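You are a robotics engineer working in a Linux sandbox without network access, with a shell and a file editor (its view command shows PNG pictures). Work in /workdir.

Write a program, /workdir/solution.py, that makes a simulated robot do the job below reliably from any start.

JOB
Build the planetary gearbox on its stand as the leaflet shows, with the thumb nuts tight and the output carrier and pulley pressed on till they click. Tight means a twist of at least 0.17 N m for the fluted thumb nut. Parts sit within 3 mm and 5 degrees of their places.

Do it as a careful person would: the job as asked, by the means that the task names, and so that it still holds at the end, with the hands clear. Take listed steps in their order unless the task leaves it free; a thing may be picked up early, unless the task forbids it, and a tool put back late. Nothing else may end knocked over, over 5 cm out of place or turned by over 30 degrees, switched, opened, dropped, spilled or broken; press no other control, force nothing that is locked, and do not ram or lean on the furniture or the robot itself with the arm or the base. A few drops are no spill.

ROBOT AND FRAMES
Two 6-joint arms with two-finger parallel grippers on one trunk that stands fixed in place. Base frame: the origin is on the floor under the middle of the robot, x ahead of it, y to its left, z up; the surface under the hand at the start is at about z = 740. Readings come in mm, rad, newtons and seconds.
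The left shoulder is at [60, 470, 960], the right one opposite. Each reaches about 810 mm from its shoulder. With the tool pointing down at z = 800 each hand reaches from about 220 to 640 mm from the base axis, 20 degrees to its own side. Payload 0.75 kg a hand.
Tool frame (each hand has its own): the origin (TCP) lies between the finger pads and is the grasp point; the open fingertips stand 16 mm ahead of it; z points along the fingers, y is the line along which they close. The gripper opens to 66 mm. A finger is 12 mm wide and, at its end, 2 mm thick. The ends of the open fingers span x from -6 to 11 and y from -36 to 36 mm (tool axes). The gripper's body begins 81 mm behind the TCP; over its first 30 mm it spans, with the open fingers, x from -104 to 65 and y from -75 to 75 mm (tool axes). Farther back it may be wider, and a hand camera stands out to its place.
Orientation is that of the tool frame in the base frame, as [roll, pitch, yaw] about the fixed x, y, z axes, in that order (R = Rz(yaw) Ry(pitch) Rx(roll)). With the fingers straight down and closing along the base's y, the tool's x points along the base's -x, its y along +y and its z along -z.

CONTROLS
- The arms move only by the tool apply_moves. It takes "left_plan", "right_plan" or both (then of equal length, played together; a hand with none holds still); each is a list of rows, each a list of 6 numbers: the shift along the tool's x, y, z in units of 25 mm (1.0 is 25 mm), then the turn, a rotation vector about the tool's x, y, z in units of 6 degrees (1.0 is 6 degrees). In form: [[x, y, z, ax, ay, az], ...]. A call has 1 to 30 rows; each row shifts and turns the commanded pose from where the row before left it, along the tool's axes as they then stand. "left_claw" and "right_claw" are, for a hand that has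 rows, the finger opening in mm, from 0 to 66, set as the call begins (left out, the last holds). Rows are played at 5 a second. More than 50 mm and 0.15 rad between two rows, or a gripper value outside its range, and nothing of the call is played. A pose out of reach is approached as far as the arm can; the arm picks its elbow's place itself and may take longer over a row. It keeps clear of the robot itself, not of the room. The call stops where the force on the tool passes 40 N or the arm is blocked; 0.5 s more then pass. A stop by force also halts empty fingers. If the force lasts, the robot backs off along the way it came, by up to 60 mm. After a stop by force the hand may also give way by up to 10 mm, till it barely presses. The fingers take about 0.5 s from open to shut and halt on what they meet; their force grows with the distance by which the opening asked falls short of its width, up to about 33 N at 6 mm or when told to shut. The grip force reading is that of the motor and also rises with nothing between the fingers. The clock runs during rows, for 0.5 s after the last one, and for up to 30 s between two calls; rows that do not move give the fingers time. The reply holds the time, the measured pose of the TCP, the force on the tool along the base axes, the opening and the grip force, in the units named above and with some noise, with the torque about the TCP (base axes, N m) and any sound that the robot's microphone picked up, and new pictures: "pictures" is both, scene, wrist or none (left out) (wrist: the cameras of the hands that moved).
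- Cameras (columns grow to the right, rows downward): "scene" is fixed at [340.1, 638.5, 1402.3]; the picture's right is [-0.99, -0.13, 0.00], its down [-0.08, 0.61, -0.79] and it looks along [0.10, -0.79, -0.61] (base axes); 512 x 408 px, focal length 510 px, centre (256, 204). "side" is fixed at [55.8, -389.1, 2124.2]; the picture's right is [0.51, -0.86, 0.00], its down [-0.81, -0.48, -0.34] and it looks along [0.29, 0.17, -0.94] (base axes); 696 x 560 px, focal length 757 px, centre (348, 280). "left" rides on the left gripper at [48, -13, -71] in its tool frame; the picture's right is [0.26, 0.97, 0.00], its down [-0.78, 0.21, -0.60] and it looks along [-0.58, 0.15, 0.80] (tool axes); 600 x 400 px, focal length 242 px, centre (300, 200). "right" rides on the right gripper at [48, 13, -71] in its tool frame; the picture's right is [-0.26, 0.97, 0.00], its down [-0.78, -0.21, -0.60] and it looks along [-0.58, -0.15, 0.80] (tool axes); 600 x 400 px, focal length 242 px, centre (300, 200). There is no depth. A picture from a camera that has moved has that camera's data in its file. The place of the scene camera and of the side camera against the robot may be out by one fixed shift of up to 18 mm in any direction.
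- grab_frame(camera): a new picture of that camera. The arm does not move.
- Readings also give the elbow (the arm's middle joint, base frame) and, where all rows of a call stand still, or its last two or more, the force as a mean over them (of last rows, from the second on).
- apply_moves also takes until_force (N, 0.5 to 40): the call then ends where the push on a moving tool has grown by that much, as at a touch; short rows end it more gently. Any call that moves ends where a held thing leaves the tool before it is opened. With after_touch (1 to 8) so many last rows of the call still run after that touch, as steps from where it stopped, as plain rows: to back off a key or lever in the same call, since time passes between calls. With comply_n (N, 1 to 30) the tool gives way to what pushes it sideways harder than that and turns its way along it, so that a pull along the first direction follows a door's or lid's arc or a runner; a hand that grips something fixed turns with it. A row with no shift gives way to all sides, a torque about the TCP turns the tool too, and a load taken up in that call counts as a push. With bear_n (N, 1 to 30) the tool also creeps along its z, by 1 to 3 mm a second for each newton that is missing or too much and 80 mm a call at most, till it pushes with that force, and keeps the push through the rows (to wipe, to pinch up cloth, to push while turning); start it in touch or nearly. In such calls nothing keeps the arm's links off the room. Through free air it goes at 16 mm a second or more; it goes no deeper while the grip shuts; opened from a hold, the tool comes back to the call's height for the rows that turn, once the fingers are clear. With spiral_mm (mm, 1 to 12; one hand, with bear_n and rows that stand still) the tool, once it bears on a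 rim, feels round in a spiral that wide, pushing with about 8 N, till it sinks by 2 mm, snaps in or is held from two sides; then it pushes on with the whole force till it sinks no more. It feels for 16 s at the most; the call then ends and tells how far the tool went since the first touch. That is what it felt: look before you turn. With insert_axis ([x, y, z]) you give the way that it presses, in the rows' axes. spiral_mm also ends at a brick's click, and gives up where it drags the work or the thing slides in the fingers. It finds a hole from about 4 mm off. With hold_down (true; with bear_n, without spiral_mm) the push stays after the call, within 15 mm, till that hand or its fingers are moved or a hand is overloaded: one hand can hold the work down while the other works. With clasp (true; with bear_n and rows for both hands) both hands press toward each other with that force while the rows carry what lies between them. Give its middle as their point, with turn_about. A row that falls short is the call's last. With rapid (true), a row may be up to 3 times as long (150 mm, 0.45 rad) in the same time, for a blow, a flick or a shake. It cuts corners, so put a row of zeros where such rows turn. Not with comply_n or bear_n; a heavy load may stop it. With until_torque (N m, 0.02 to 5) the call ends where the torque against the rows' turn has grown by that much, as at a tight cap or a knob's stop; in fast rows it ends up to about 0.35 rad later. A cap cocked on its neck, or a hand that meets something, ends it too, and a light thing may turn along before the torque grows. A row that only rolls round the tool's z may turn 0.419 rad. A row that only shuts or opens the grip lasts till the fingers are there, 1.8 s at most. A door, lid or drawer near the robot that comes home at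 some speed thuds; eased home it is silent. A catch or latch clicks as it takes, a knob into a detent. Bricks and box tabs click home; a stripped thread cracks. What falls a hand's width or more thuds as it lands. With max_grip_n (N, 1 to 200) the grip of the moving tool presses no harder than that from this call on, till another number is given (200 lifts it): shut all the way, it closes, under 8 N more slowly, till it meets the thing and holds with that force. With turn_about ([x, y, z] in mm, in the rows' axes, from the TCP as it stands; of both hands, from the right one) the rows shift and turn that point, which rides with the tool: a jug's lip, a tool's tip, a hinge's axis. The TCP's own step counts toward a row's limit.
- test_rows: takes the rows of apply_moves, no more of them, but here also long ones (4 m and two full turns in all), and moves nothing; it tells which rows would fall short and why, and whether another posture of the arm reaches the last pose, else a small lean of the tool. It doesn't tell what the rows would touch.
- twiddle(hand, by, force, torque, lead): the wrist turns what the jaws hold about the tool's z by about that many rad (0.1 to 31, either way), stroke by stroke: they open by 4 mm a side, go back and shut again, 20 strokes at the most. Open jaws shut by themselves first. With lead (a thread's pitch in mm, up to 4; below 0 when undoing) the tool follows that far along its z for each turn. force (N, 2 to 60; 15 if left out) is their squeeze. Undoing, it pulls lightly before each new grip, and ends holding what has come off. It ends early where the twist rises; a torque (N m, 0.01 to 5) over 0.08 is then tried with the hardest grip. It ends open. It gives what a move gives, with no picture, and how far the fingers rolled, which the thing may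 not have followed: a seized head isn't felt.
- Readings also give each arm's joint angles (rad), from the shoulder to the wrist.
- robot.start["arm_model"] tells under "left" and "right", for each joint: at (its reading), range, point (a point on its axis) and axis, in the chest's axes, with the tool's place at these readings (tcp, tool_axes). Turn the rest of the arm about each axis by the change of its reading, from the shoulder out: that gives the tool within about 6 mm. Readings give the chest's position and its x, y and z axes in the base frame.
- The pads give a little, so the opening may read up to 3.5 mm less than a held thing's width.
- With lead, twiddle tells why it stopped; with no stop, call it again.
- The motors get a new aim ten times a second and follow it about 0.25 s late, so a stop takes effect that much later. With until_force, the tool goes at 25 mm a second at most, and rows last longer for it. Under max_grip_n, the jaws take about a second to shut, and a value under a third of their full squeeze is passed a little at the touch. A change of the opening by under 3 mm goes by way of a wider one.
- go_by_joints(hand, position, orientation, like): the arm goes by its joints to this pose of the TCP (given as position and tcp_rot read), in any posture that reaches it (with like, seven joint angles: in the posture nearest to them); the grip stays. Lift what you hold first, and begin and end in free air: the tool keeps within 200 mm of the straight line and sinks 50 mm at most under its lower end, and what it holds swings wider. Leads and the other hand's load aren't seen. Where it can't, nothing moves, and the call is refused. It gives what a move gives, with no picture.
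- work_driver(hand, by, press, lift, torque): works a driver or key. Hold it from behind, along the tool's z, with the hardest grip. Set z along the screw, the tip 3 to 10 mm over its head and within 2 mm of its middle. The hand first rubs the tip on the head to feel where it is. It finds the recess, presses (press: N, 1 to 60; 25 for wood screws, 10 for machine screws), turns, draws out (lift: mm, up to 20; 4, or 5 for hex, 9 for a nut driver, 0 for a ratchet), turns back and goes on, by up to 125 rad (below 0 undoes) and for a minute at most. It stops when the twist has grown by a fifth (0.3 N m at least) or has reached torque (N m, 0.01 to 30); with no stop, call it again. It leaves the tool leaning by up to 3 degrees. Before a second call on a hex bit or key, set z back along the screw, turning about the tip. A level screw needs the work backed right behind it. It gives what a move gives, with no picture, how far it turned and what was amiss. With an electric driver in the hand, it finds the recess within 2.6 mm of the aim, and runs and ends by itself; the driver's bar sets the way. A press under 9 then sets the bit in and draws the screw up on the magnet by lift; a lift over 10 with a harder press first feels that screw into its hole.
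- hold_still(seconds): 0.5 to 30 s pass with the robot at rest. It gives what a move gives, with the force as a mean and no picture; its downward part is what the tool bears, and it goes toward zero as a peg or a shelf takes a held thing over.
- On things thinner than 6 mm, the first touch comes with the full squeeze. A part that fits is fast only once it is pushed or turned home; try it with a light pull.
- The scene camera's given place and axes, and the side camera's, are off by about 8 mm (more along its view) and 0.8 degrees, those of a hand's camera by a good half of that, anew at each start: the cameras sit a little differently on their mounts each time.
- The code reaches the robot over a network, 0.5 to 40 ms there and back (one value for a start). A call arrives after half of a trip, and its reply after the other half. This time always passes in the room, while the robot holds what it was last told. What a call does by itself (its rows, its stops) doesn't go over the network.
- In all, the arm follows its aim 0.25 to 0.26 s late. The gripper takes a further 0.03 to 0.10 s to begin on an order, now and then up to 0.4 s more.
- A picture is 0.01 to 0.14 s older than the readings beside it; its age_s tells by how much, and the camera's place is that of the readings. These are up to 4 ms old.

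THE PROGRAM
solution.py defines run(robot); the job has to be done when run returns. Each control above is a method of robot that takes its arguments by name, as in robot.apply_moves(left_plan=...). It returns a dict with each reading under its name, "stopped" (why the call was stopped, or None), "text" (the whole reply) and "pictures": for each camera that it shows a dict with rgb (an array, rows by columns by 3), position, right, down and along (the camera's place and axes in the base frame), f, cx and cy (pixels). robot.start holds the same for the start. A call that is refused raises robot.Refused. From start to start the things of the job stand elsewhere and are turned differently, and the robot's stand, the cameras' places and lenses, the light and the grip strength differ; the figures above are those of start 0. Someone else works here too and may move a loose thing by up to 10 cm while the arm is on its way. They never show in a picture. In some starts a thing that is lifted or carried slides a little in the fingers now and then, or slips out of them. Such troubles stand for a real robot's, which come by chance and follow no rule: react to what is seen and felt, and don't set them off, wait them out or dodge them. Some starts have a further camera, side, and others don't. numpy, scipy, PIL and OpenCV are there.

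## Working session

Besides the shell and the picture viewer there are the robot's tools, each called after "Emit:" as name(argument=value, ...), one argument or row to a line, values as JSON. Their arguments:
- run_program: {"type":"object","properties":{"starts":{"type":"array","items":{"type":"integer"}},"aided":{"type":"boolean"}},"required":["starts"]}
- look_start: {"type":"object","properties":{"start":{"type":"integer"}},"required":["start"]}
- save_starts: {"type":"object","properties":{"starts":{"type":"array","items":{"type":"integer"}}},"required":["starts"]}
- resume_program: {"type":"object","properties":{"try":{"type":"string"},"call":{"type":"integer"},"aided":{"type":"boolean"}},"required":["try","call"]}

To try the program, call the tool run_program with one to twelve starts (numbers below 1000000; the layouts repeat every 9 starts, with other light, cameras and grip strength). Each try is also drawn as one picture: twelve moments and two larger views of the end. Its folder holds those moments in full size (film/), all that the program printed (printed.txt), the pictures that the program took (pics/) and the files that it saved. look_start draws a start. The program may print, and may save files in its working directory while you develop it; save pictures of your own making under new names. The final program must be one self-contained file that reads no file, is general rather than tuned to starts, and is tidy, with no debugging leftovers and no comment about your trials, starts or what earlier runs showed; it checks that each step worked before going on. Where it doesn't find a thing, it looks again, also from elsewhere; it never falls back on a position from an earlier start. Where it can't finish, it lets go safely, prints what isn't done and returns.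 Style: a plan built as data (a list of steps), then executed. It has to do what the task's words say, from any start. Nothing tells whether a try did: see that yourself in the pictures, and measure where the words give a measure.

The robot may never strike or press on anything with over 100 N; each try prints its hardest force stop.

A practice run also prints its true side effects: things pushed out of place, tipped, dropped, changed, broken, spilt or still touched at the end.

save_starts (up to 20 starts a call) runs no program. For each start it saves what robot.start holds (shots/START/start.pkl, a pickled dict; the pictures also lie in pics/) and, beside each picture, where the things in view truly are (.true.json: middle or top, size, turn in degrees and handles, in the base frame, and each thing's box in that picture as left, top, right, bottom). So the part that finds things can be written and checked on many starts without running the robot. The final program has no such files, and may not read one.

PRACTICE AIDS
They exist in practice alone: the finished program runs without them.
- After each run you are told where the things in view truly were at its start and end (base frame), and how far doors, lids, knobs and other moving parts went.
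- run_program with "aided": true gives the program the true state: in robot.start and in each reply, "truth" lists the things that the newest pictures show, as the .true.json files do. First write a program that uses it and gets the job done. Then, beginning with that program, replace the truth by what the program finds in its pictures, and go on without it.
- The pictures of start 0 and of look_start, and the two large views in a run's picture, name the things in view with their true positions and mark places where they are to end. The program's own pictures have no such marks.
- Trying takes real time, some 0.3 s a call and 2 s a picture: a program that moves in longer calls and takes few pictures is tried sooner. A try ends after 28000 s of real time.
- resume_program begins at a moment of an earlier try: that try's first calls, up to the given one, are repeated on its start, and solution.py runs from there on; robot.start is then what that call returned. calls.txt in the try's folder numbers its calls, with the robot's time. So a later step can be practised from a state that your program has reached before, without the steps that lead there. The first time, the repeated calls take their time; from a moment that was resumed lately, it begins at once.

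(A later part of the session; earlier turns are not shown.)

View /workdir/v/a.png

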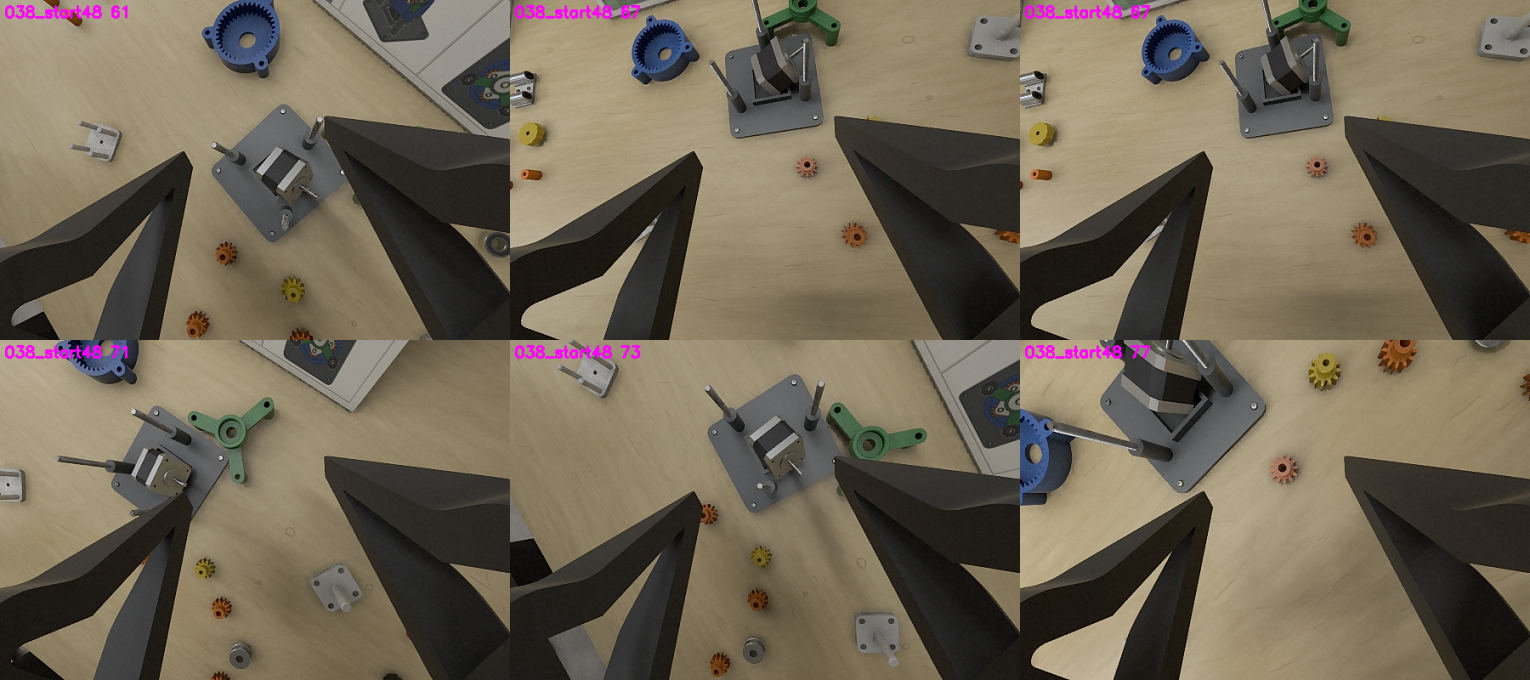

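```bash
cd /workdir && wc -l src/* && cat src/70_planner* | head -420
```

```text
   109 src/10_geometry.py
   166 src/20_shapes.py
    63 src/25_parts.py
   190 src/30_vision.py
    98 src/40_gripper.py
   275 src/50_arm.py
   165 src/60_map.py
   158 src/65_finding.py
   128 src/67_locating.py
   219 src/70_planner.py
   284 src/80_scout.py
   585 src/90_builder.py
  2440 total


# ---------------------------------------------------------------- choosing arm, grip and stance

HEADINGS = rad(np.arange(0, 360, 5))
LEANS = rad([30, 34, 38, 42, 46, 50])
RELEASE = 5.0                           # by so much the fingers open to let go
BACKED_OUT = frame(-22 * UP)            # and so they leave a part that has been turned over


def pinches(kind, heading):
    """Where the tips may pinch a part, for a heading in the part's frame."""
    height = FITTING[kind].pinch
    if kind == "ring":
        return [rot_z(heading) @ [3.0, side * 39.4, height] for side in (1, -1)]
    if kind == "carrier":
        behind = np.pi / 2 * (np.floor(heading / (np.pi / 2) + 0.01) + np.array([2, 3]))
        return [rot_z(a) @ [PIN_CIRCLE, 0, height] for a in behind]
    return [height * UP]


class Terrain:
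    """The height of the things on the table, widened by several margins."""
    CORNER, SIZE, MARGINS = np.array([130, -750]), (870, 1300), (0, 1, 2, 3, 4, 6, 8)

    def __init__(self, points, clutter):
        """Clutter (1, where 0 is bare table) is taken to rise from its edge as steeply as a leaning card."""
        depth = cv2.distanceTransform((clutter != 0).astype(np.uint8), cv2.DIST_L2, 3)
        heights = np.where(clutter == 1, TABLE + np.minimum(18 + 1.6 * depth, 250), TABLE - 2).astype(np.float32)
        heights[0] = TABLE - 2
        np.maximum.at(heights, self.cells(points), points[:, 2])
        self.grown = [cv2.dilate(heights, disc_kernel(m)) for m in self.MARGINS]

    def cells(self, points):
        return tuple(np.clip(np.round(points[:, :2] - self.CORNER).astype(int), 0, np.array(self.SIZE) - 1).T)

    def overlaps(self, T, gap):
        """How deep the gripper at T is in the things, for each margin."""
        skin = gripper_skin(gap)
        points = carry(T, skin)
        low, cells = points[:, 2] - berth(skin), self.cells(points)
        return [(heights[cells] - low).max() for heights in self.grown]

    def clearance(self, T, gap):
        """How far the gripper at T could move sideways before it met something; if negative, how deep it is in it."""
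        overlaps = self.overlaps(T, gap)
        return max((m for m, overlap in zip(self.MARGINS, overlaps) if overlap < 0), default=-overlaps[0])


def at_cruise(T):
    return shifted(T, UP * (CRUISE - carry(T, TIP)[2]))


def overlooking(T, radius):
    """The pose at cruising height from which the camera sees a thing at T's tip, just ahead of the fingers."""
    tip, heading, lean = stance(T)
    back = (CRUISE - tip[2]) * np.tan(lean - rad(29)) + min(radius, 25)
    return shifted(at_cruise(T), rot_z(heading) @ [-back, 0, 0])


def rating(arm, T, gaps, terrain, leeway=0.0, askew=rad(100)):
    """How good a tool pose is, and the best of these openings: its clearance, less something for an awkward posture."""
    there, above = arm.solve(T), arm.solve(at_cruise(T))
    spare, (tip, heading, _) = np.minimum(to_spare(there), to_spare(above)), stance(T)
    skew = abs(wrap(heading - arm.bearing(tip)))
    if spare.min() < -leeway or skew > askew or arm.cramped(there) or arm.cramped(above):
        return -np.inf, gaps[0]
    awkward = np.maximum(0, 1 - spare / [0.1, 0.1, 0.45, 0.2, 0.25, 0.2]) ** 2 @ [2, 2, 5, 2, 4, 2] + 0.6 * skew
    room, gap = max((terrain.clearance(T, gap), -gap) for gap in gaps)
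    return (4 * np.sign(room) * np.sqrt(abs(room)) - awkward if room > -50 * leeway else -np.inf), -gap


# How to take a part: the tool's pose in the part's frame, the opening to come with, and the part's width
# along the line that will lie between the fingers.
Way = namedtuple("Way", "score arm hold gap width line")
NO_WAY = Way(-np.inf, None, None, 0, 0, None)


class Ways:
    """The ways in which a kind of part can be held, each with a score for setting it on its seat so."""

    def __init__(self, arms, kind, seat, terrain):
        self.kind, self.width, self.terrain, self.holds = kind, FITTING[kind].width, terrain, []
        classes = max(1, round(SHAPES[kind].period / HEADINGS[1]) * (kind != "nut"))
        for arm in arms:
            for lean in LEANS:
                for points in zip(*(pinches(kind, heading) for heading in HEADINGS)):
                    holds = [leaning(point, heading, lean) for point, heading in zip(points, HEADINGS)]
                    puts = np.array([self.rate(arm, shifted(seat, -UP) @ hold, [RELEASE], terrain)[0] for hold in holds])
                    worst = np.minimum(puts, np.maximum(np.minimum(np.roll(puts, 1), np.roll(puts, -1)), -4))
                    puts = np.resize(((puts + worst) / 2).reshape(-1, classes).max(0), len(holds))
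                    self.holds += [(arm, hold, put, 3 * abs(lean - rad(36))) for hold, put in zip(holds, puts)]
        self.attainable = max(put + 3 - steepness for _, _, put, steepness in self.holds)

    def rate(self, arm, T, spares, terrain):
        """A rating with the fingers so much wider than the part. The shoulder can't bear the motor far out."""
        score, gap = rating(arm, T, [min(self.width + spare, OPEN) for spare in spares], terrain)
        reach = norm((carry(T, -HAND * UP) - arm.shoulder)[:2])
        return score - (self.kind == "motor") * max(reach - 550, 0) / 3, gap

    def best(self, pose, terrain, direct=True):
        """The best Way to take the part from this pose: to its seat if direct, else just to lift it."""
        ways = [NO_WAY]
        for arm, hold, put, steepness in self.holds:
            if put > -np.inf or not direct:
                take, gap = self.rate(arm, pose @ hold, (17, 12, 8), terrain)
                scores = (take, put if direct else take)
                ways.append(Way(min(scores) + 0.3 * max(scores) - steepness, arm, hold, gap, self.width, hold[:3, 1]))
        return max(ways, key=lambda way: way.score)


# All the places where a part can be pinched: so many of them on a circle, its radius and height,
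# the lines along which the fingers may close there, and the part's width.
ROUND = [rot_z(angle)[:, 0] for angle in rad(np.arange(0, 180, 15))]
RADIAL, TANGENT, AXIAL, SQUARE, DIAGONAL = ROUND[:1], ROUND[6:7], [UP], ROUND[::6], ROUND[3::6]
GEAR_GRIPS = [(1, 0, 14.5, ROUND, 14.6), (1, 0, 5, ROUND, 27), (6, 5.5, 9.3, AXIAL, 18.6), (12, 11, 4.9, AXIAL, 9.8)]
GRIPS = {"motor": [(1, 0, 47, ROUND, 4.8), (1, 0, 56, ROUND, 4.8), (1, 0, 19, SQUARE, 42.2), (1, 0, 30, SQUARE, 42.2),
                   (8, 16, 18.9, AXIAL, 37.8)],
         "ring": [(24, 39.4, 16.5, RADIAL, 9.4), (3, 51, 6, TANGENT, 16), (3, 51, 15, TANGENT, 16), (12, 39, 10.4, AXIAL, 20.9)],
         "carrier": [(4, PIN_CIRCLE, 13, ROUND, 6.8), (4, PIN_CIRCLE, 24, ROUND, 6.8), (1, 0, 2.5, DIAGONAL, 49.2),
                     (8, 16, 2.5, AXIAL, 4.9)],
         "sun": GEAR_GRIPS,
         "planet": GEAR_GRIPS,
         "output": [(1, 0, 18, ROUND, 9.9), (1, 0, 32, ROUND, 9.9), (1, 0, 44, ROUND, 9.9), (1, 0, 3.5, DIAGONAL, 49.2),
                    (8, 17, 3.5, AXIAL, 6.9)],
         "bridge": [(1, 0, 30, ROUND, 35.6), (3, STUD_CIRCLE, 7, ROUND, 15.6), (3, STUD_CIRCLE, 19, ROUND, 15.6),
                    (3, 32, 22.8, TANGENT, 16), (3, 32, 22.8, AXIAL, 6)],
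         "nut": [(1, 0, 9, ROUND, 23), (6, 5, 7.3, AXIAL, 14.7)],
         "bearing": [(1, 0, 3.9, ROUND, 25.5), (8, 8, 3.9, AXIAL, 7.8)],
         "collar": [(1, 0, 3.6, ROUND, 16.8), (8, 5, 3.6, AXIAL, 7.3)],
         "pulley": [(1, 0, 9, ROUND, 28), (8, 6, 7.9, AXIAL, 15.8)]}


class Righting:
    """The ways to take a part however it lies, and to set it down nearer to upright."""
    LEANS = rad([-70, -58, -50, -42, -28, -12, 0, 14, 28, 40, 48, 57, 70])
    ASKEW = rad([(0, 0), (18, 0), (18, 20), (18, -20)])

    def __init__(self, arms, kind):
        self.arms, self.shape, self.outlines = arms, SHAPES[kind], {}
        self.grips = [(R @ [radius, 0, height], R @ line, width) for count, radius, height, lines, width in GRIPS[kind]
                      for R in map(rot_z, np.arange(count) * 2 * np.pi / count) for line in lines]
        spread = np.array([R[:, 2] for R in directions(700)])
        self.downs = np.vstack([spread, unit(np.unique(self.shape.topple(spread).round(2), axis=0))])
        rests, self.depths = self.shape.topple(self.downs), self.shape.depth(self.downs)
        tilts = np.arccos(np.clip(abs(rests[:, 2]) if self.shape.reversible else -rests[:, 2], -1, 1))
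        worst = np.where(self.downs @ self.downs.T > np.cos(rad(9)), tilts, 0).max(1)
        self.drawbacks = (0.6 * tilts + 0.4 * worst) / rad(25) + angle_between(self.downs, rests) / rad(30)

    def costs(self, hold, width):
        """Of setting the part down with each direction downward. The gripper must come from above and clear the table."""
        if width not in self.outlines:
            self.outlines[width] = corners_of(gripper_skin(width + RELEASE))
        skin, (_, across, along) = self.outlines[width], (self.downs @ hold[:3, :3]).T
        reach = (self.downs @ (carry(hold, skin) - self.shape.middle).T + berth(skin)).max(1)
        return np.where((reach < self.depths + 1) & (along > 0.3), self.drawbacks + 2.5 * abs(across), np.inf)

    def settings(self, hold, width):
        """The best few costs and poses, about the origin, in which to set a held part down and lift the hand off it."""
        costs, spot, found = self.costs(hold, width), Terrain.CORNER + 300, []
        while costs.min() < np.inf and len(found) < 8:
            k = costs.argmin()
            R = turn_between(self.downs[k], unit(1e-6 - UP))
            pose = frame(UP * (TABLE + self.depths[k]) - R @ self.shape.middle, R)
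            there = upright(*spot, 0) @ pose
            itself = Terrain(carry(there, self.shape.cloud), np.zeros(Terrain.SIZE))
            room = itself.clearance(there @ hold @ BACKED_OUT, width + RELEASE)
            found.append((costs[k] + np.clip(-room, 0, 8), pose))
            costs[self.downs @ self.downs[k] > np.cos(rad(12))] = np.inf
        return found

    def holds(self, pose):
        """Holds from above, each with the best score that it can get. The fingers turn a part that lies a little askew."""
        for (point, line, width), side, (slant, swivel) in product(self.grips, (1, -1), self.ASKEW):
            x, y, z = -side * pose[:3, :3] @ line
            slope = np.arcsin(np.clip(z, -1, 1))
            eased = np.clip(slope, -slant, slant)
            if abs(slope - eased) > rad(50) or slant and not swivel and abs(slope) < rad(4) or swivel and self.shape.radius > 20:
                continue
            heading, tip = np.arctan2(-x, y) + swivel, carry(pose, point)
            roll = turned_about(tip, cv2.Rodrigues(rot_z(heading) @ [slope - eased, 0, 0])[0])
            drawback = np.hypot(eased, swivel) / rad(18) + norm(np.cross(point - self.shape.middle, line)) / 40
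            fingers = both_fingers(FINGER_SKIN, width + 3)
            for lean in self.LEANS:
                hold = inv(pose) @ roll @ leaning(tip, heading, lean) @ frame(1.5 * UP)
                held = turned_about(point, turn_between(hold[:3, 1], side * line)) @ hold
                if not self.shape.solid(carry(held, fingers)).any():
                    yield Way(8 - min(self.costs(held, width).min(), 12) - drawback, None, hold, 0, width, side * line)

    def best(self, pose, terrain):
        """The best Way to take the part from this pose, so as to right it."""
        best = NO_WAY
        for way, arm in product(sorted(self.holds(pose), key=lambda way: -way.score), self.arms):
            if way.score <= best.score:
                break
            gaps = [min(way.width + spare, OPEN) for spare in (17, 12, 8, 5)]
            score, gap = rating(arm, pose @ way.hold, gaps, terrain, 0.035, askew=np.pi)
            score = way.score + min(score - 8, 0)
            if score > best.score:
                best = way._replace(score=score, arm=arm, gap=gap)
        return best


def choose_swing(arms, tip, gap, terrain):
    """The arm, the lean and the first and last heading of the widest clockwise stroke about an upright axis."""
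    def runs(arm, lean):
        headings = arm.bearing(tip) + rad(np.arange(80, -80, -1.5))
        poses = [leaning(tip, heading, lean) for heading in headings]
        free = [rating(arm, T, [gap], terrain)[0] > -np.inf for T in poses]
        bounds = np.flatnonzero(np.diff(np.r_[0, free, 0])).reshape(-1, 2)
        return [(arm, lean, headings[a], headings[b - 1]) for a, b in bounds]

    def merit(swing):
        """A stroke toward the arm's own line lifts the shoulder, whose friction then keeps the hand down."""
        arm, lean, first, last = swing
        return first - last - 0.2 * lean + 0.25 * ((first + last) / 2 > arm.bearing(tip))

    swings = [run for arm in arms for lean in rad([38, 42, 46, 50]) for run in runs(arm, lean)]
    return max(swings, key=merit, default=None)
```

```bash
cd /workdir && sed -n 1,330p src/90_builder.py
```

```text
# ---------------------------------------------------------------- building

SLID = variances(3, 3, 3, 0.15, 0.15, 0.15)
SWIVELLED = variances(0.5, 0.5, 0, 0, 0, 0.04)
LEFT_ALONE = variances(0.7, 0.7, 2.0, 0.015, 0.015, 0.06)
SNAP_ON = ("output", "pulley")
PITCH = 1.0                             # of the studs' thread
TIGHT, AMPLY_TIGHT = 0.19, 0.27         # N m


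class Builder(Scout):
    """Carries out the steps of the plan. It works on one part at a time."""

    def __init__(self, robot):
        super().__init__(robot)
        self.kind, self.number, self.part, self.arm, self.turn = None, 0, None, self.arms[1], 0.0
        self.width, self.direct = 0.0, False    # of the part between the fingers, and whether it is held so as to be fitted
        self.free_lag = np.zeros(6)             # the arm's, when it last went down through free air

    # ---- where the part is to go

    @property
    def fitting(self):
        return FITTING[self.kind]

    def built(self, kind):
        return [thing for thing in self.map.all(kind) if thing.built_in]

    def seat(self):
        """The part's pose when it is home, going by the parts that are there. Gears are turned so as to mesh."""
        ahead = yaw_of(self.stand.pose)

        def on(kind, yaw=0.0, radius=0.0, angle=0.0):
            x, y, _ = self.built(kind)[0].place + rot_z(ahead + angle) @ [radius, 0, 0]
            return upright(x, y, TABLE + self.fitting.seat, ahead + yaw + self.turn)

        def angle_of(kind, period):
            return wrap(yaw_of(self.built(kind)[0].pose) - ahead, period)

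        if self.kind in ("motor", "ring", "bridge"):
            return on("stand")
        if self.kind == "nut":
            return on("stand", 0, STUD_CIRCLE, self.number * rad(120))
        if self.kind == "carrier":
            return on("motor")
        carrier, ring = angle_of("carrier", rad(90)), angle_of("ring", rad(10))
        if self.kind == "sun":
            return on("motor", 4 * carrier - 3 * ring)
        if self.kind == "planet":
            return on("carrier", rad(15) - 2 * carrier + 3 * ring, PIN_CIRCLE, carrier + self.number * rad(90))
        return on("carrier", carrier) if self.kind == "output" else on("output")

    def goal(self, height, aside=(0, 0), yaw=0.0):
        """The tool pose that holds the part so far over its seat."""
        there = shifted(self.seat() @ upright(0, 0, 0, yaw), [*aside, height])
        return there @ inv(self.part.pose) @ inv(from_twist(self.map.jitter))

    def height(self):
        """Of the held part, over its seat."""
        return -self.arm.miss(self.goal(0), self.part.pose[:3, 3])[0][2]

    def ways(self):
        self.turn = 0.0
        return Ways(self.arms, self.kind, shifted(self.seat(), UP * self.fitting.clear), self.terrain(self.part))

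    def choose_turn(self):
        """Of the turns that leave the part looking the same, takes the one that suits the hand best."""
        terrain, gaps = self.terrain(self.part), [self.width + RELEASE]
        period = self.part.shape.period * (self.kind != "nut") or rad(5)
        score, yaw = max((rating(self.arm, self.goal(self.fitting.clear, yaw=yaw), gaps, terrain, 0.07)[0] + (yaw == 0), yaw)
                         for yaw in np.arange(0, 2 * np.pi - 0.01, period))
        self.turn += yaw
        say("TURN", F(score), F(deg(stance(self.goal(0))[1:])))  # dev
        if score == -np.inf:
            raise Mishap("it can't be brought to its place as it is held")
        return yaw

    # ---- taking and holding

    def holding(self):
        return self.part is not None and self.part.holder is not None and self.arm.gap > EMPTY

    def feel(self):
        if not self.holding():
            raise Mishap("it is not in the fingers")
        self.width = np.clip(self.width, self.arm.gap, self.arm.gap + 3.5)

    def glance(self):
        """Looks at the held part, which may have slid in the fingers, and at what is below. Tells if it was made out."""
        self.feel()
        self.map.shake(self.part, variances(0.3, 0.3, 0.3, 0.01, 0.01, 0.01))
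        self.photograph(self.arm)
        slid = self.map.has_shifted(self.view, self.part, SLID)
        seen = self.part in self.study(self.view)
        self.arm.load = carry(self.part.pose, self.part.shape.hull)
        say(" held", seen, self.where(), truth(self.arm, self.part))  # dev
        return seen or slid

    def watch(self):
        if not self.glance():
            raise Mishap("it was not made out in the fingers")

    def take(self, fair):
        """Takes the part, unless it has fallen into its place. Where there is no fair way from where it lies
        to its seat, it is first set down otherwise."""
        self.direct = False
        for _ in range(6):
            self.part = self.find(self.kind)
            ways, terrain, pose = self.ways(), self.terrain(), self.part.pose
            if self.at_home():
                return
            way = ways.best(pose, terrain) if tilt_of(pose) < rad(60) else NO_WAY
            if way.score > min(fair, ways.attainable - 2):
                break
            lifting = ways.best(pose, terrain, direct=False) if self.part.standing else NO_WAY
            if lifting.score < 3:
                lifting = max(lifting, Righting(self.arms, self.kind).best(pose, terrain), key=lambda way: way.score)
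            say("POOR", F(way.score), F(lifting.score), F(ways.attainable))  # dev
            if lifting.score <= way.score + 2:
                break
            fair -= 2 * self.part.standing
            self.lift(lifting, terrain)
            self.put_down()
        else:
            raise Mishap("it could not be set upright")
        self.direct = True
        self.lift(way, terrain)

    def reach_for(self, way, terrain):
        """Brings the open fingers round the part, by sight. A part that stands may have been moved meanwhile."""
        arm, shape = self.arm, self.part.shape
        grasp = lambda height=0: shifted(self.part.world @ way.hold, UP * height)
        tip, _, lean = stance(grasp())
        plain = self.part.standing and rad(15) < lean < rad(55)

        def make_sure():
            if self.part not in self.look(arm, scan=plain) and plain:
                raise Mishap("it was not where it had been seen")

        say("PICK", self.kind, arm.side, F(deg(stance(grasp())[1:])), "roll", F(deg(grasp()[2, 1])), way.width, way.gap, F(way.score))  # dev
        if plain:
            self.go(arm, overlooking(grasp(), shape.radius), claw=way.gap)
            make_sure()
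        self.go(arm, at_cruise(grasp()), claw=None if plain else way.gap)
        above = max(shape.heights(self.part.world)[1] - tip[2], terrain.overlaps(grasp(), way.gap)[-1]) + 14
        for height in np.linspace(above, 3, int(above / 36) + 2)[:-1]:
            arm.line(grasp(height), step=25 if height == above else 8)
            make_sure()
            arm.settle(grasp(height), 2 if plain else 1, 8, tries=3)
        arm.line(grasp(3), step=8)
        make_sure()
        arm.settle(grasp(), 0.7, 0.8)

    def lift(self, way, terrain):
        if way.arm is None:
            raise Mishap("no hand can take it where it lies")
        arm, self.arm, self.width = way.arm, way.arm, way.width
        self.reach_for(way, terrain)
        in_hand, point = inv(arm.tool()) @ self.part.world, carry(way.hold, TIP)
        arm.rest(claw=0)
        if arm.gap < EMPTY or abs(arm.gap + 1 - way.width) > 6:
            say("GAP", arm.gap)  # dev
            arm.rest(claw=way.gap)
            self.lose(self.part)
            raise Mishap("the fingers did not close on it")
        line = in_hand[:3, :3] @ way.line
        in_hand = turned_about(carry(in_hand, point), turn_between(line, np.array([0, 1, 0]))) @ in_hand
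        if self.part.standing:
            self.chart_bare(self.part)
        self.map.put(self.part, shifted(in_hand, [0, -carry(in_hand, point)[1], 0]), variances(1, 1, 1, 0.04, 0.04, 0.06), arm)
        arm.load = carry(self.part.pose, self.part.shape.hull)
        arm.line(shifted(arm.tool(), UP * 30), step=10)
        self.watch()
        arm.rise()

    def choose_place(self):
        """How to set the held part on the table: as near to upright as can be, and so that it can be taken well."""
        ways, righting, hold, options = self.ways(), Righting(self.arms, self.kind), inv(self.part.pose), []
        for (cost, setting), spot, yaw in product(righting.settings(hold, self.width), self.free_spots(self.part, ways.terrain),
                                                  rad(np.arange(0, 360, 15))):
            pose = upright(*spot, 0, yaw) @ setting
            score, _ = rating(self.arm, pose @ hold, [self.width + RELEASE], ways.terrain, askew=np.pi)
            options.append((min(score, 7) - 2 * cost - norm(spot - self.part.place[:2]) / 150, pose))
        best, place, tried = -np.inf, None, []
        for score, pose in sorted(options, key=lambda option: -option[0]):
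            if score <= best or len(tried) > 70:
                break
            rest = self.part.shape.rested(pose)
            stands = tilt_of(rest) < rad(5)
            if all(norm(to_twist(inv(rest) @ other) / np.repeat([40, 0.2 if stands else 0.5], 3)) > 1 for other in tried):
                tried.append(rest)
                score += np.clip((ways.best(rest, ways.terrain).score - 9) if stands else
                                 (righting.best(rest, ways.terrain).score - 7), -15, 0)
                if score > best:
                    best, place = score, pose
        if place is None:
            raise Unfinished(f"there is no room to set the {self.kind} down")
        say("PUT DOWN", F(best), F(place[:2, 3]), "tilt", F(deg([tilt_of(place), tilt_of(self.part.shape.rested(place))])), F(deg(stance(place @ hold)[1:])), len(tried))  # dev
        return place

    def put_down(self):
        """Sets the part on a free spot of the table. How it comes to rest there remains to be seen."""
        arm, shape = self.arm, self.part.shape
        for _ in range(3):
            held = self.part.pose
            there = self.choose_place() @ inv(held)
            self.go(arm, at_cruise(there))
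            self.glance()
            if norm(to_twist(inv(held) @ self.part.pose)[3:]) < rad(7):
                break
        goal = lambda height: shifted(there, UP * (TABLE + height - shape.heights(there @ self.part.pose)[0]))
        arm.line(goal(30))
        self.glance()
        arm.line(goal(7), step=8)
        self.free_lag = arm.lag()
        for _ in range(10):
            clear = shape.heights(self.part.world)[0] - TABLE
            if clear < -2 or arm.push() > 4:
                break
            self.steer(goal(0), 0.5, 2, free=clear > 2)
        self.release()
        self.lose(self.part, shape.rested(self.part.world))
        arm.line(arm.tool() @ BACKED_OUT, step=8)
        arm.rise()

    def release(self):
        self.arm.relax(self.free_lag)
        self.arm.unload()
        self.arm.rest(claw=self.width + RELEASE)

    # ---- bringing the part home

    def hover(self):
        """Brings the held part to just over its guide."""
        entry = self.fitting.entry - self.fitting.seat
        self.choose_turn()
        for _ in range(3):
            self.go(self.arm, at_cruise(self.goal(entry)))
            self.watch()
            if not self.choose_turn():
                break
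        for above, step in ((68 if self.kind == "motor" else 14, 25), (7, 8)):
            self.arm.line(self.goal(entry + above), step)
            self.watch()
        self.arm.settle(self.goal(entry + 4), 0.6, 2, self.part.pose[:3, 3], tries=5)
        self.watch()

    def lower(self):
        """Lowers the part in small steps. Where it comes to rest too early, it feels round for its way in."""
        entry, floor = self.fitting.entry - self.fitting.seat, self.fitting.let_go
        lowest, stuck, self.free_lag = np.inf, 0, self.arm.lag()
        for _ in range(120):
            height, push = self.height(), self.arm.push()
            near_enough = 3.2 if stuck > 4 else 1.8 if push > 3.5 else 0.5
            if height < floor + min(near_enough, self.fitting.leeway) or self.clicked():
                return
            if height < lowest - 1:
                lowest, stuck = height, 0
            elif push > 2.5:
                stuck += 1
                if stuck > 40:
                    break
                if stuck % 8 == 3:
                    self.watch()
            radius = min(0.35 * np.sqrt(max(stuck - 3, 0)), 2)
            aside = radius * np.array([np.cos(2.4 * stuck), np.sin(2.4 * stuck)])
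            yaw = rad(2) * radius * np.sin(0.9 * stuck) * (self.part.shape.turns > 0)
            down = min(2 if height > entry - 3 else 3, height - floor + 0.3, 0.8 * (4.2 - push))
            self.steer(self.goal(0, aside, yaw), 0.7 if stuck or height > entry - 1 else 0.4, max(down, -1), height > entry + 1)
            if stuck or self.arm.push() > 2.5: say(self.where(), "stuck" * (stuck > 0))  # dev
        raise Mishap("it would not go in")

    def steer(self, goal, gain, down, free=False):
        """One step down, and some of the way toward the goal's place and turn."""
        point = self.part.pose[:3, 3]
        shift, turn = self.arm.miss(goal, point)
        self.arm.nudge(np.r_[gain * shift[:2], -down], gain * turn, point)
        if free and abs(self.arm.push()) < 2.5:
            self.free_lag = self.arm.lag()
        if not self.clicked():
            self.feel()

    def clicked(self):
        return self.kind in SNAP_ON and self.arm.heard("snap", "click")

    def press(self):
        """Presses the part on till it clicks."""
        for _ in range(30):
            if self.clicked():
                return
            if self.arm.push() > 25:
                break
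            self.steer(self.goal(0), 0.5, 2)
            say("press", self.where())  # dev
        raise Mishap("it did not click")

    def square_up(self):
        """Turns the carrier, by the part in hand, till its pins stand on the stand's axes."""
        self.arm.relax(self.free_lag)
        for _ in range(4):
            self.map.shake(self.part, SWIVELLED)
            if self.part not in self.look(self.arm):
                return
            turn = wrap(yaw_of(self.stand.pose) - yaw_of(self.part.world), rad(90))
            say("SQUARE", F(deg(turn)))  # dev
            if abs(turn) < rad(1.2):
                return
            axis = levelled(self.part.world)
            motion = axis @ upright(0, 0, 0, turn) @ inv(axis)
            self.arm.settle(motion @ self.arm.tool(), 0.3, 2, tries=2)
            for kind, spin in (("carrier", 0), ("planet", -3), ("sun", 3)):
                for thing in self.built(kind):
                    thing.pose = motion @ thing.pose @ upright(0, 0, 0, spin * turn)

    def tamp(self):
        """Pushes a part home with the fingertips, astride the shaft, in case it has stuck askew."""
        tip = stance(self.arm.tool())[0]
        over_it = shifted(self.arm.tool(), UP * (self.seat()[2, 3] + 21 - tip[2]))
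        self.arm.line(shifted(over_it, 6 * UP), step=8)
        self.arm.settle(over_it, 1.5, 3)
        self.arm.rest(claw=16)
        for _ in range(18):
            if self.arm.push() > 7:
                break
            shift, turn = self.arm.miss(over_it)
            self.arm.nudge(np.r_[0.5 * shift[:2], -2], 0.5 * turn)
        say("tamped", F(self.arm.push()), F(stance(self.arm.tool())[0][2] - self.seat()[2, 3]))  # dev
        self.arm.relax(self.free_lag)
```

```bash
cd /workdir && sed -n 330,600p src/90_builder.py
```

```text
        self.arm.relax(self.free_lag)

    def let_go(self):
        """Lets the part go, and looks at it from close by and from farther off. Tells whether it is where it should be."""
        self.release()
        self.map.put(self.part, self.resting_place(), LEFT_ALONE)
        self.stir()
        if self.kind == "bearing":
            self.tamp()
        left_at = self.arm.tool()
        self.arm.line(shifted(left_at, UP * 25), step=8)
        self.photograph(self.arm)
        self.map.has_shifted(self.view, self.part, SLID)
        seen = self.part in self.study(self.view)
        say("near", self.kind, seen, self.where())  # dev
        self.arm.rise()
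        self.arm.travel(overlooking(shifted(left_at, rot_z(stance(left_at)[1]) @ [-30, 0, 0]), 25))
        seen |= self.part in self.look(self.arm)
        say("PLACED", self.kind, seen, self.where(), truth(self.arm, self.part))  # dev
        return seen and self.in_place()

    def resting_place(self):
        """Where the part comes to rest when it is let go on its guide."""
        return shifted(self.seat(), UP * self.fitting.let_go * (self.kind == "nut"))

    def in_place(self):
        off = self.part.place - self.resting_place()[:3, 3]
        return norm(off[:2]) < 2.5 and -self.fitting.let_go - 3 < off[2] < 2.8 and tilt_of(self.part.pose) < rad(5)

    def at_home(self):
        """Whether a part that was let fall needs nothing more."""
        shape = self.part.shape
        askew = shape.turns and self.kind != "nut" and abs(wrap(yaw_of(self.part.pose) - yaw_of(self.seat()), shape.period))
        return self.in_place() and askew < rad(2) + 1 / shape.radius and (self.kind not in SNAP_ON or self.clicked())

    def recover(self, regrip):
        """Gets the hand back to cruising height, and the map to say what is known of the part."""
        if self.holding():
            self.arm.rise()
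            if regrip:
                self.put_down()
            return
        self.arm.unload()
        if self.part.holder is not None: say("LOST at", F(self.part.place))  # dev
        if not self.part.standing:
            self.lose(self.part, self.resting_place())
        elif self.part in self.map.things:
            self.forget(self.part)
        self.arm.rise()
        self.arm.rest(claw=OPEN)
        self.look(self.arm, scan=True)

    def bring_home(self):
        self.arm.sounds.clear()
        self.hover()
        self.lower()
        if self.kind in SNAP_ON:
            self.press()
        if self.kind in ("carrier", "output"):
            self.square_up()
        if not self.let_go() and not self.clicked():
            raise Mishap("it did not stay where it was put")

    # ---- the actions of the plan

    def fit(self, kind, number=0):
        """Takes a part and sets it on its seat. A part that snaps on is pressed till it clicks."""
        self.kind, self.number, failures = kind, number, 0
        for attempt in range(12):
            try:
                if attempt:
                    self.recover(regrip=failures > 1 or not self.direct)
                if not self.holding():
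                    failures = 0
                    self.take(fair=5.5 - attempt / 2)
                    mark(self, f"{kind}{number}_picked")  # dev
                if self.part.holder is not None:
                    self.bring_home()
                break
            except Mishap as mishap:
                reason, failures = mishap, failures + 1
                say("MISHAP", mishap); mark(self, f"{kind}{number}_mishap{attempt}")  # dev
        else:
            raise Unfinished(f"the {kind} could not be fitted ({reason})")
        self.part.built_in = True

    def tighten(self, kind, number):
        """Screws down the nut that stands on this stud. If it comes off, it is put on again."""
        self.kind, self.number, self.turn = kind, number, 0.0
        for attempt in range(4):
            if attempt:
                self.lose(self.part, self.resting_place())
                self.fit(kind, number)
            self.part = min(self.built(kind), key=lambda nut: norm(nut.place - self.seat()[:3, 3]))
            wrench = Wrench(self)
            self.arm = wrench.arm
            try:
                return wrench.screw_down()
            except Mishap as mishap:
                reason = mishap
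                say("MISHAP", mishap); mark(self, f"{kind}{number}_off{attempt}")  # dev
            finally:
                self.arm.line(shifted(self.arm.tool(), UP * 25), step=8)
                self.arm.rise()
        raise Unfinished(f"a nut could not be screwed down ({reason})")

    def inspect(self):
        """A last look at whether the outer parts are all still in their places."""
        unseen = {thing for kind in ("ring", "bridge", "nut", "pulley") for thing in self.built(kind)}
        for aside in ((-70, -60), (-120, -10), (-30, -90)):
            pose = self.over(self.arms[1], self.stand.place[:2] + aside)
            if unseen and pose is not None:
                self.go(self.arms[1], pose, claw=OPEN)
                unseen -= self.look(self.arms[1])
        if unseen:
            raise Unfinished("these were not seen in their places: " + ", ".join(thing.kind for thing in unseen))

    def withdraw(self):
        """Sets down whatever is still in the fingers, and takes both hands away."""
        if self.holding():
            with suppress(Mishap, Unfinished):
                self.recover(regrip=True)
        self.arm.unload()
        self.arm.rise()
        for arm in self.arms:
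            arm.travel(self.over(arm, PARKING[arm.side]))


class Wrench:
    """Turns a nut by strokes about its upright axis: grip, turn, open, go back."""
    PINCH, GAP, LIGHT_GRIP = 6.0, 30.0, 20.0

    def __init__(self, builder):
        self.builder, self.nut, self.lag = builder, builder.part, np.zeros(6)
        swing = choose_swing(builder.arms, builder.seat()[:3, 3] + UP * self.PINCH, self.GAP, builder.terrain(self.nut))
        if swing is None:
            raise Unfinished("no hand can turn a nut")
        self.arm, self.lean, self.first, self.last = swing
        self.heading = self.middle = (self.first + self.last) / 2
        say("SWING", self.arm.side, F(deg(swing[1:])))  # dev

    def pose(self, heading, above=0.0):
        return leaning(self.nut.place + UP * (self.PINCH + above), heading, self.lean)

    def swing(self, heading, above=0.0, **options):
        """Turns the hand about the nut, to this heading."""
        headings = np.linspace(self.heading, heading, int(abs(heading - self.heading) / 0.1) + 2)[1:]
        self.arm.follow([self.arm.solve(self.pose(a, above)) for a in headings], self.lag, **options)
        self.heading = heading

    def height(self):
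        return self.nut.place[2] - self.builder.seat()[2, 3]

    def look(self):
        if not any(self.nut in self.builder.look(self.arm) for _ in range(2)):
            raise Mishap("it has come off its stud")

    def approach(self):
        self.builder.go(self.arm, at_cruise(self.pose(self.middle)), claw=self.GAP + 6)
        self.builder.look(self.arm)
        self.arm.line(self.pose(self.middle, 24), step=10)
        self.builder.look(self.arm)
        self.arm.settle(self.pose(self.middle, 24), 2, 8, tries=3)
        self.arm.line(self.pose(self.middle, 3), step=10)
        self.look()
        self.arm.settle(self.pose(self.middle), 1, 1)
        self.lag = self.arm.lag()

    def go_back(self, heading, within):
        self.swing(heading, claw=self.GAP)
        self.arm.settle(self.pose(heading), within, within, tries=4)
        self.lag += 0.6 * (self.arm.lag() - self.lag)

    def spin(self, angle, widest=np.pi, within=2.5):
        """Quick strokes with a grip so light that it slips once the nut is down. Then looks how far it has got."""
        stroke = min(self.first - self.last, widest)
        for _ in range(int(angle / stroke) + 1):
            self.go_back(self.middle + stroke / 2, within)
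            self.swing(self.middle - stroke / 2, -np.clip(self.height() - 3, 0.5, 1.5), claw=self.LIGHT_GRIP)
            if self.height() > 3.5 and self.arm.miss(self.pose(self.heading))[0][2] < -1.2:
                self.arm.settle(self.pose(self.heading), 1, 1, tries=3)
        self.arm.rest(claw=self.GAP)
        self.builder.map.shake(self.nut, variances(0.1, 0.1, 0.2 + PITCH * angle / (2 * np.pi), 0, 0, 0.4))
        self.nut.pose = shifted(self.nut.pose, -UP * np.clip(self.height(), 0, PITCH * angle / (2 * np.pi)) / 2)
        self.look()
        say("spun", F(self.height(), 2), truth(self.arm, self.nut))  # dev

    def slow_stroke(self, claw, enough=np.inf):
        """Turns in small steps till the twist is enough. Returns the twists felt, each the mean of two steps."""
        self.go_back(self.first, within=1.0)
        self.arm.rest(claw=claw)
        felt, stroke = [], min(self.first - self.last, rad(45))
        for heading in np.linspace(self.first, self.first - stroke, int(stroke / rad(2.5)) + 2)[1:]:
            self.swing(heading)
            felt.append(self.arm.twist(self.nut.place))
            if len(felt) > 1 and np.mean(felt[-2:]) > enough:
                break
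        self.arm.relax(self.lag)
        self.arm.rest(claw=self.GAP)
        say("slow", claw, F(felt, 2))  # dev
        return np.convolve(felt, [0.5, 0.5], "valid")

    def screw_down(self):
        """Starts the nut with short, exact strokes, runs it down and makes it tight."""
        self.approach()
        self.spin(rad(100), widest=rad(24), within=1.0)
        for _ in range(10):
            before = self.height()
            if before < 0.6:
                break
            self.spin(2 * np.pi * min(before - 0.3, 1.5) / PITCH)
            if self.height() > before - 0.1 and self.height() < 2:
                break
        friction = np.median(self.slow_stroke(self.GAP))
        best, stalls = 0.0, 0
        for _ in range(14):
            twist = self.slow_stroke(0, friction + AMPLY_TIGHT).max() - friction
            best, stalls = max(best, twist), stalls + (twist > 0.12)
            if best > AMPLY_TIGHT or stalls >= 4 and best > TIGHT + 0.02:
                break
            if not stalls:
                self.spin(rad(90))
        say("TIGHT", F(best, 2), F(self.height(), 2))  # dev
        if best < TIGHT or self.height() > 2.5:
            raise Unfinished(f"a nut stands {self.height():.1f} mm high, with a twist of {best:.2f} N m")


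# ---------------------------------------------------------------- the plan

PLAN = [("survey",),
        ("fit", "motor"),
        ("fit", "ring"),
        ("fit", "carrier"),
        ("fit", "sun"),
        *(("fit", "planet", pin) for pin in (0, 1, 3, 2)),
        ("fit", "output"),
        ("fit", "bridge"),
        *((action, "nut", stud) for stud in range(3) for action in ("fit", "tighten")),
        ("fit", "bearing"),
        ("fit", "collar"),
        ("fit", "pulley"),
        ("inspect",)]


def run(robot):
    builder, to_do = Builder(robot), list(PLAN)
    try:
        while to_do:
            action, *details = to_do[0]
            getattr(builder, action)(*details)
            to_do.pop(0)
        print("The gearbox is built.")
    except (Unfinished, robot.Refused) as reason:
        print(f"Stopped, as {reason}. Not done:", "; ".join(" ".join(map(str, step)) for step in to_do))
    with suppress(robot.Refused):
        builder.withdraw()
```

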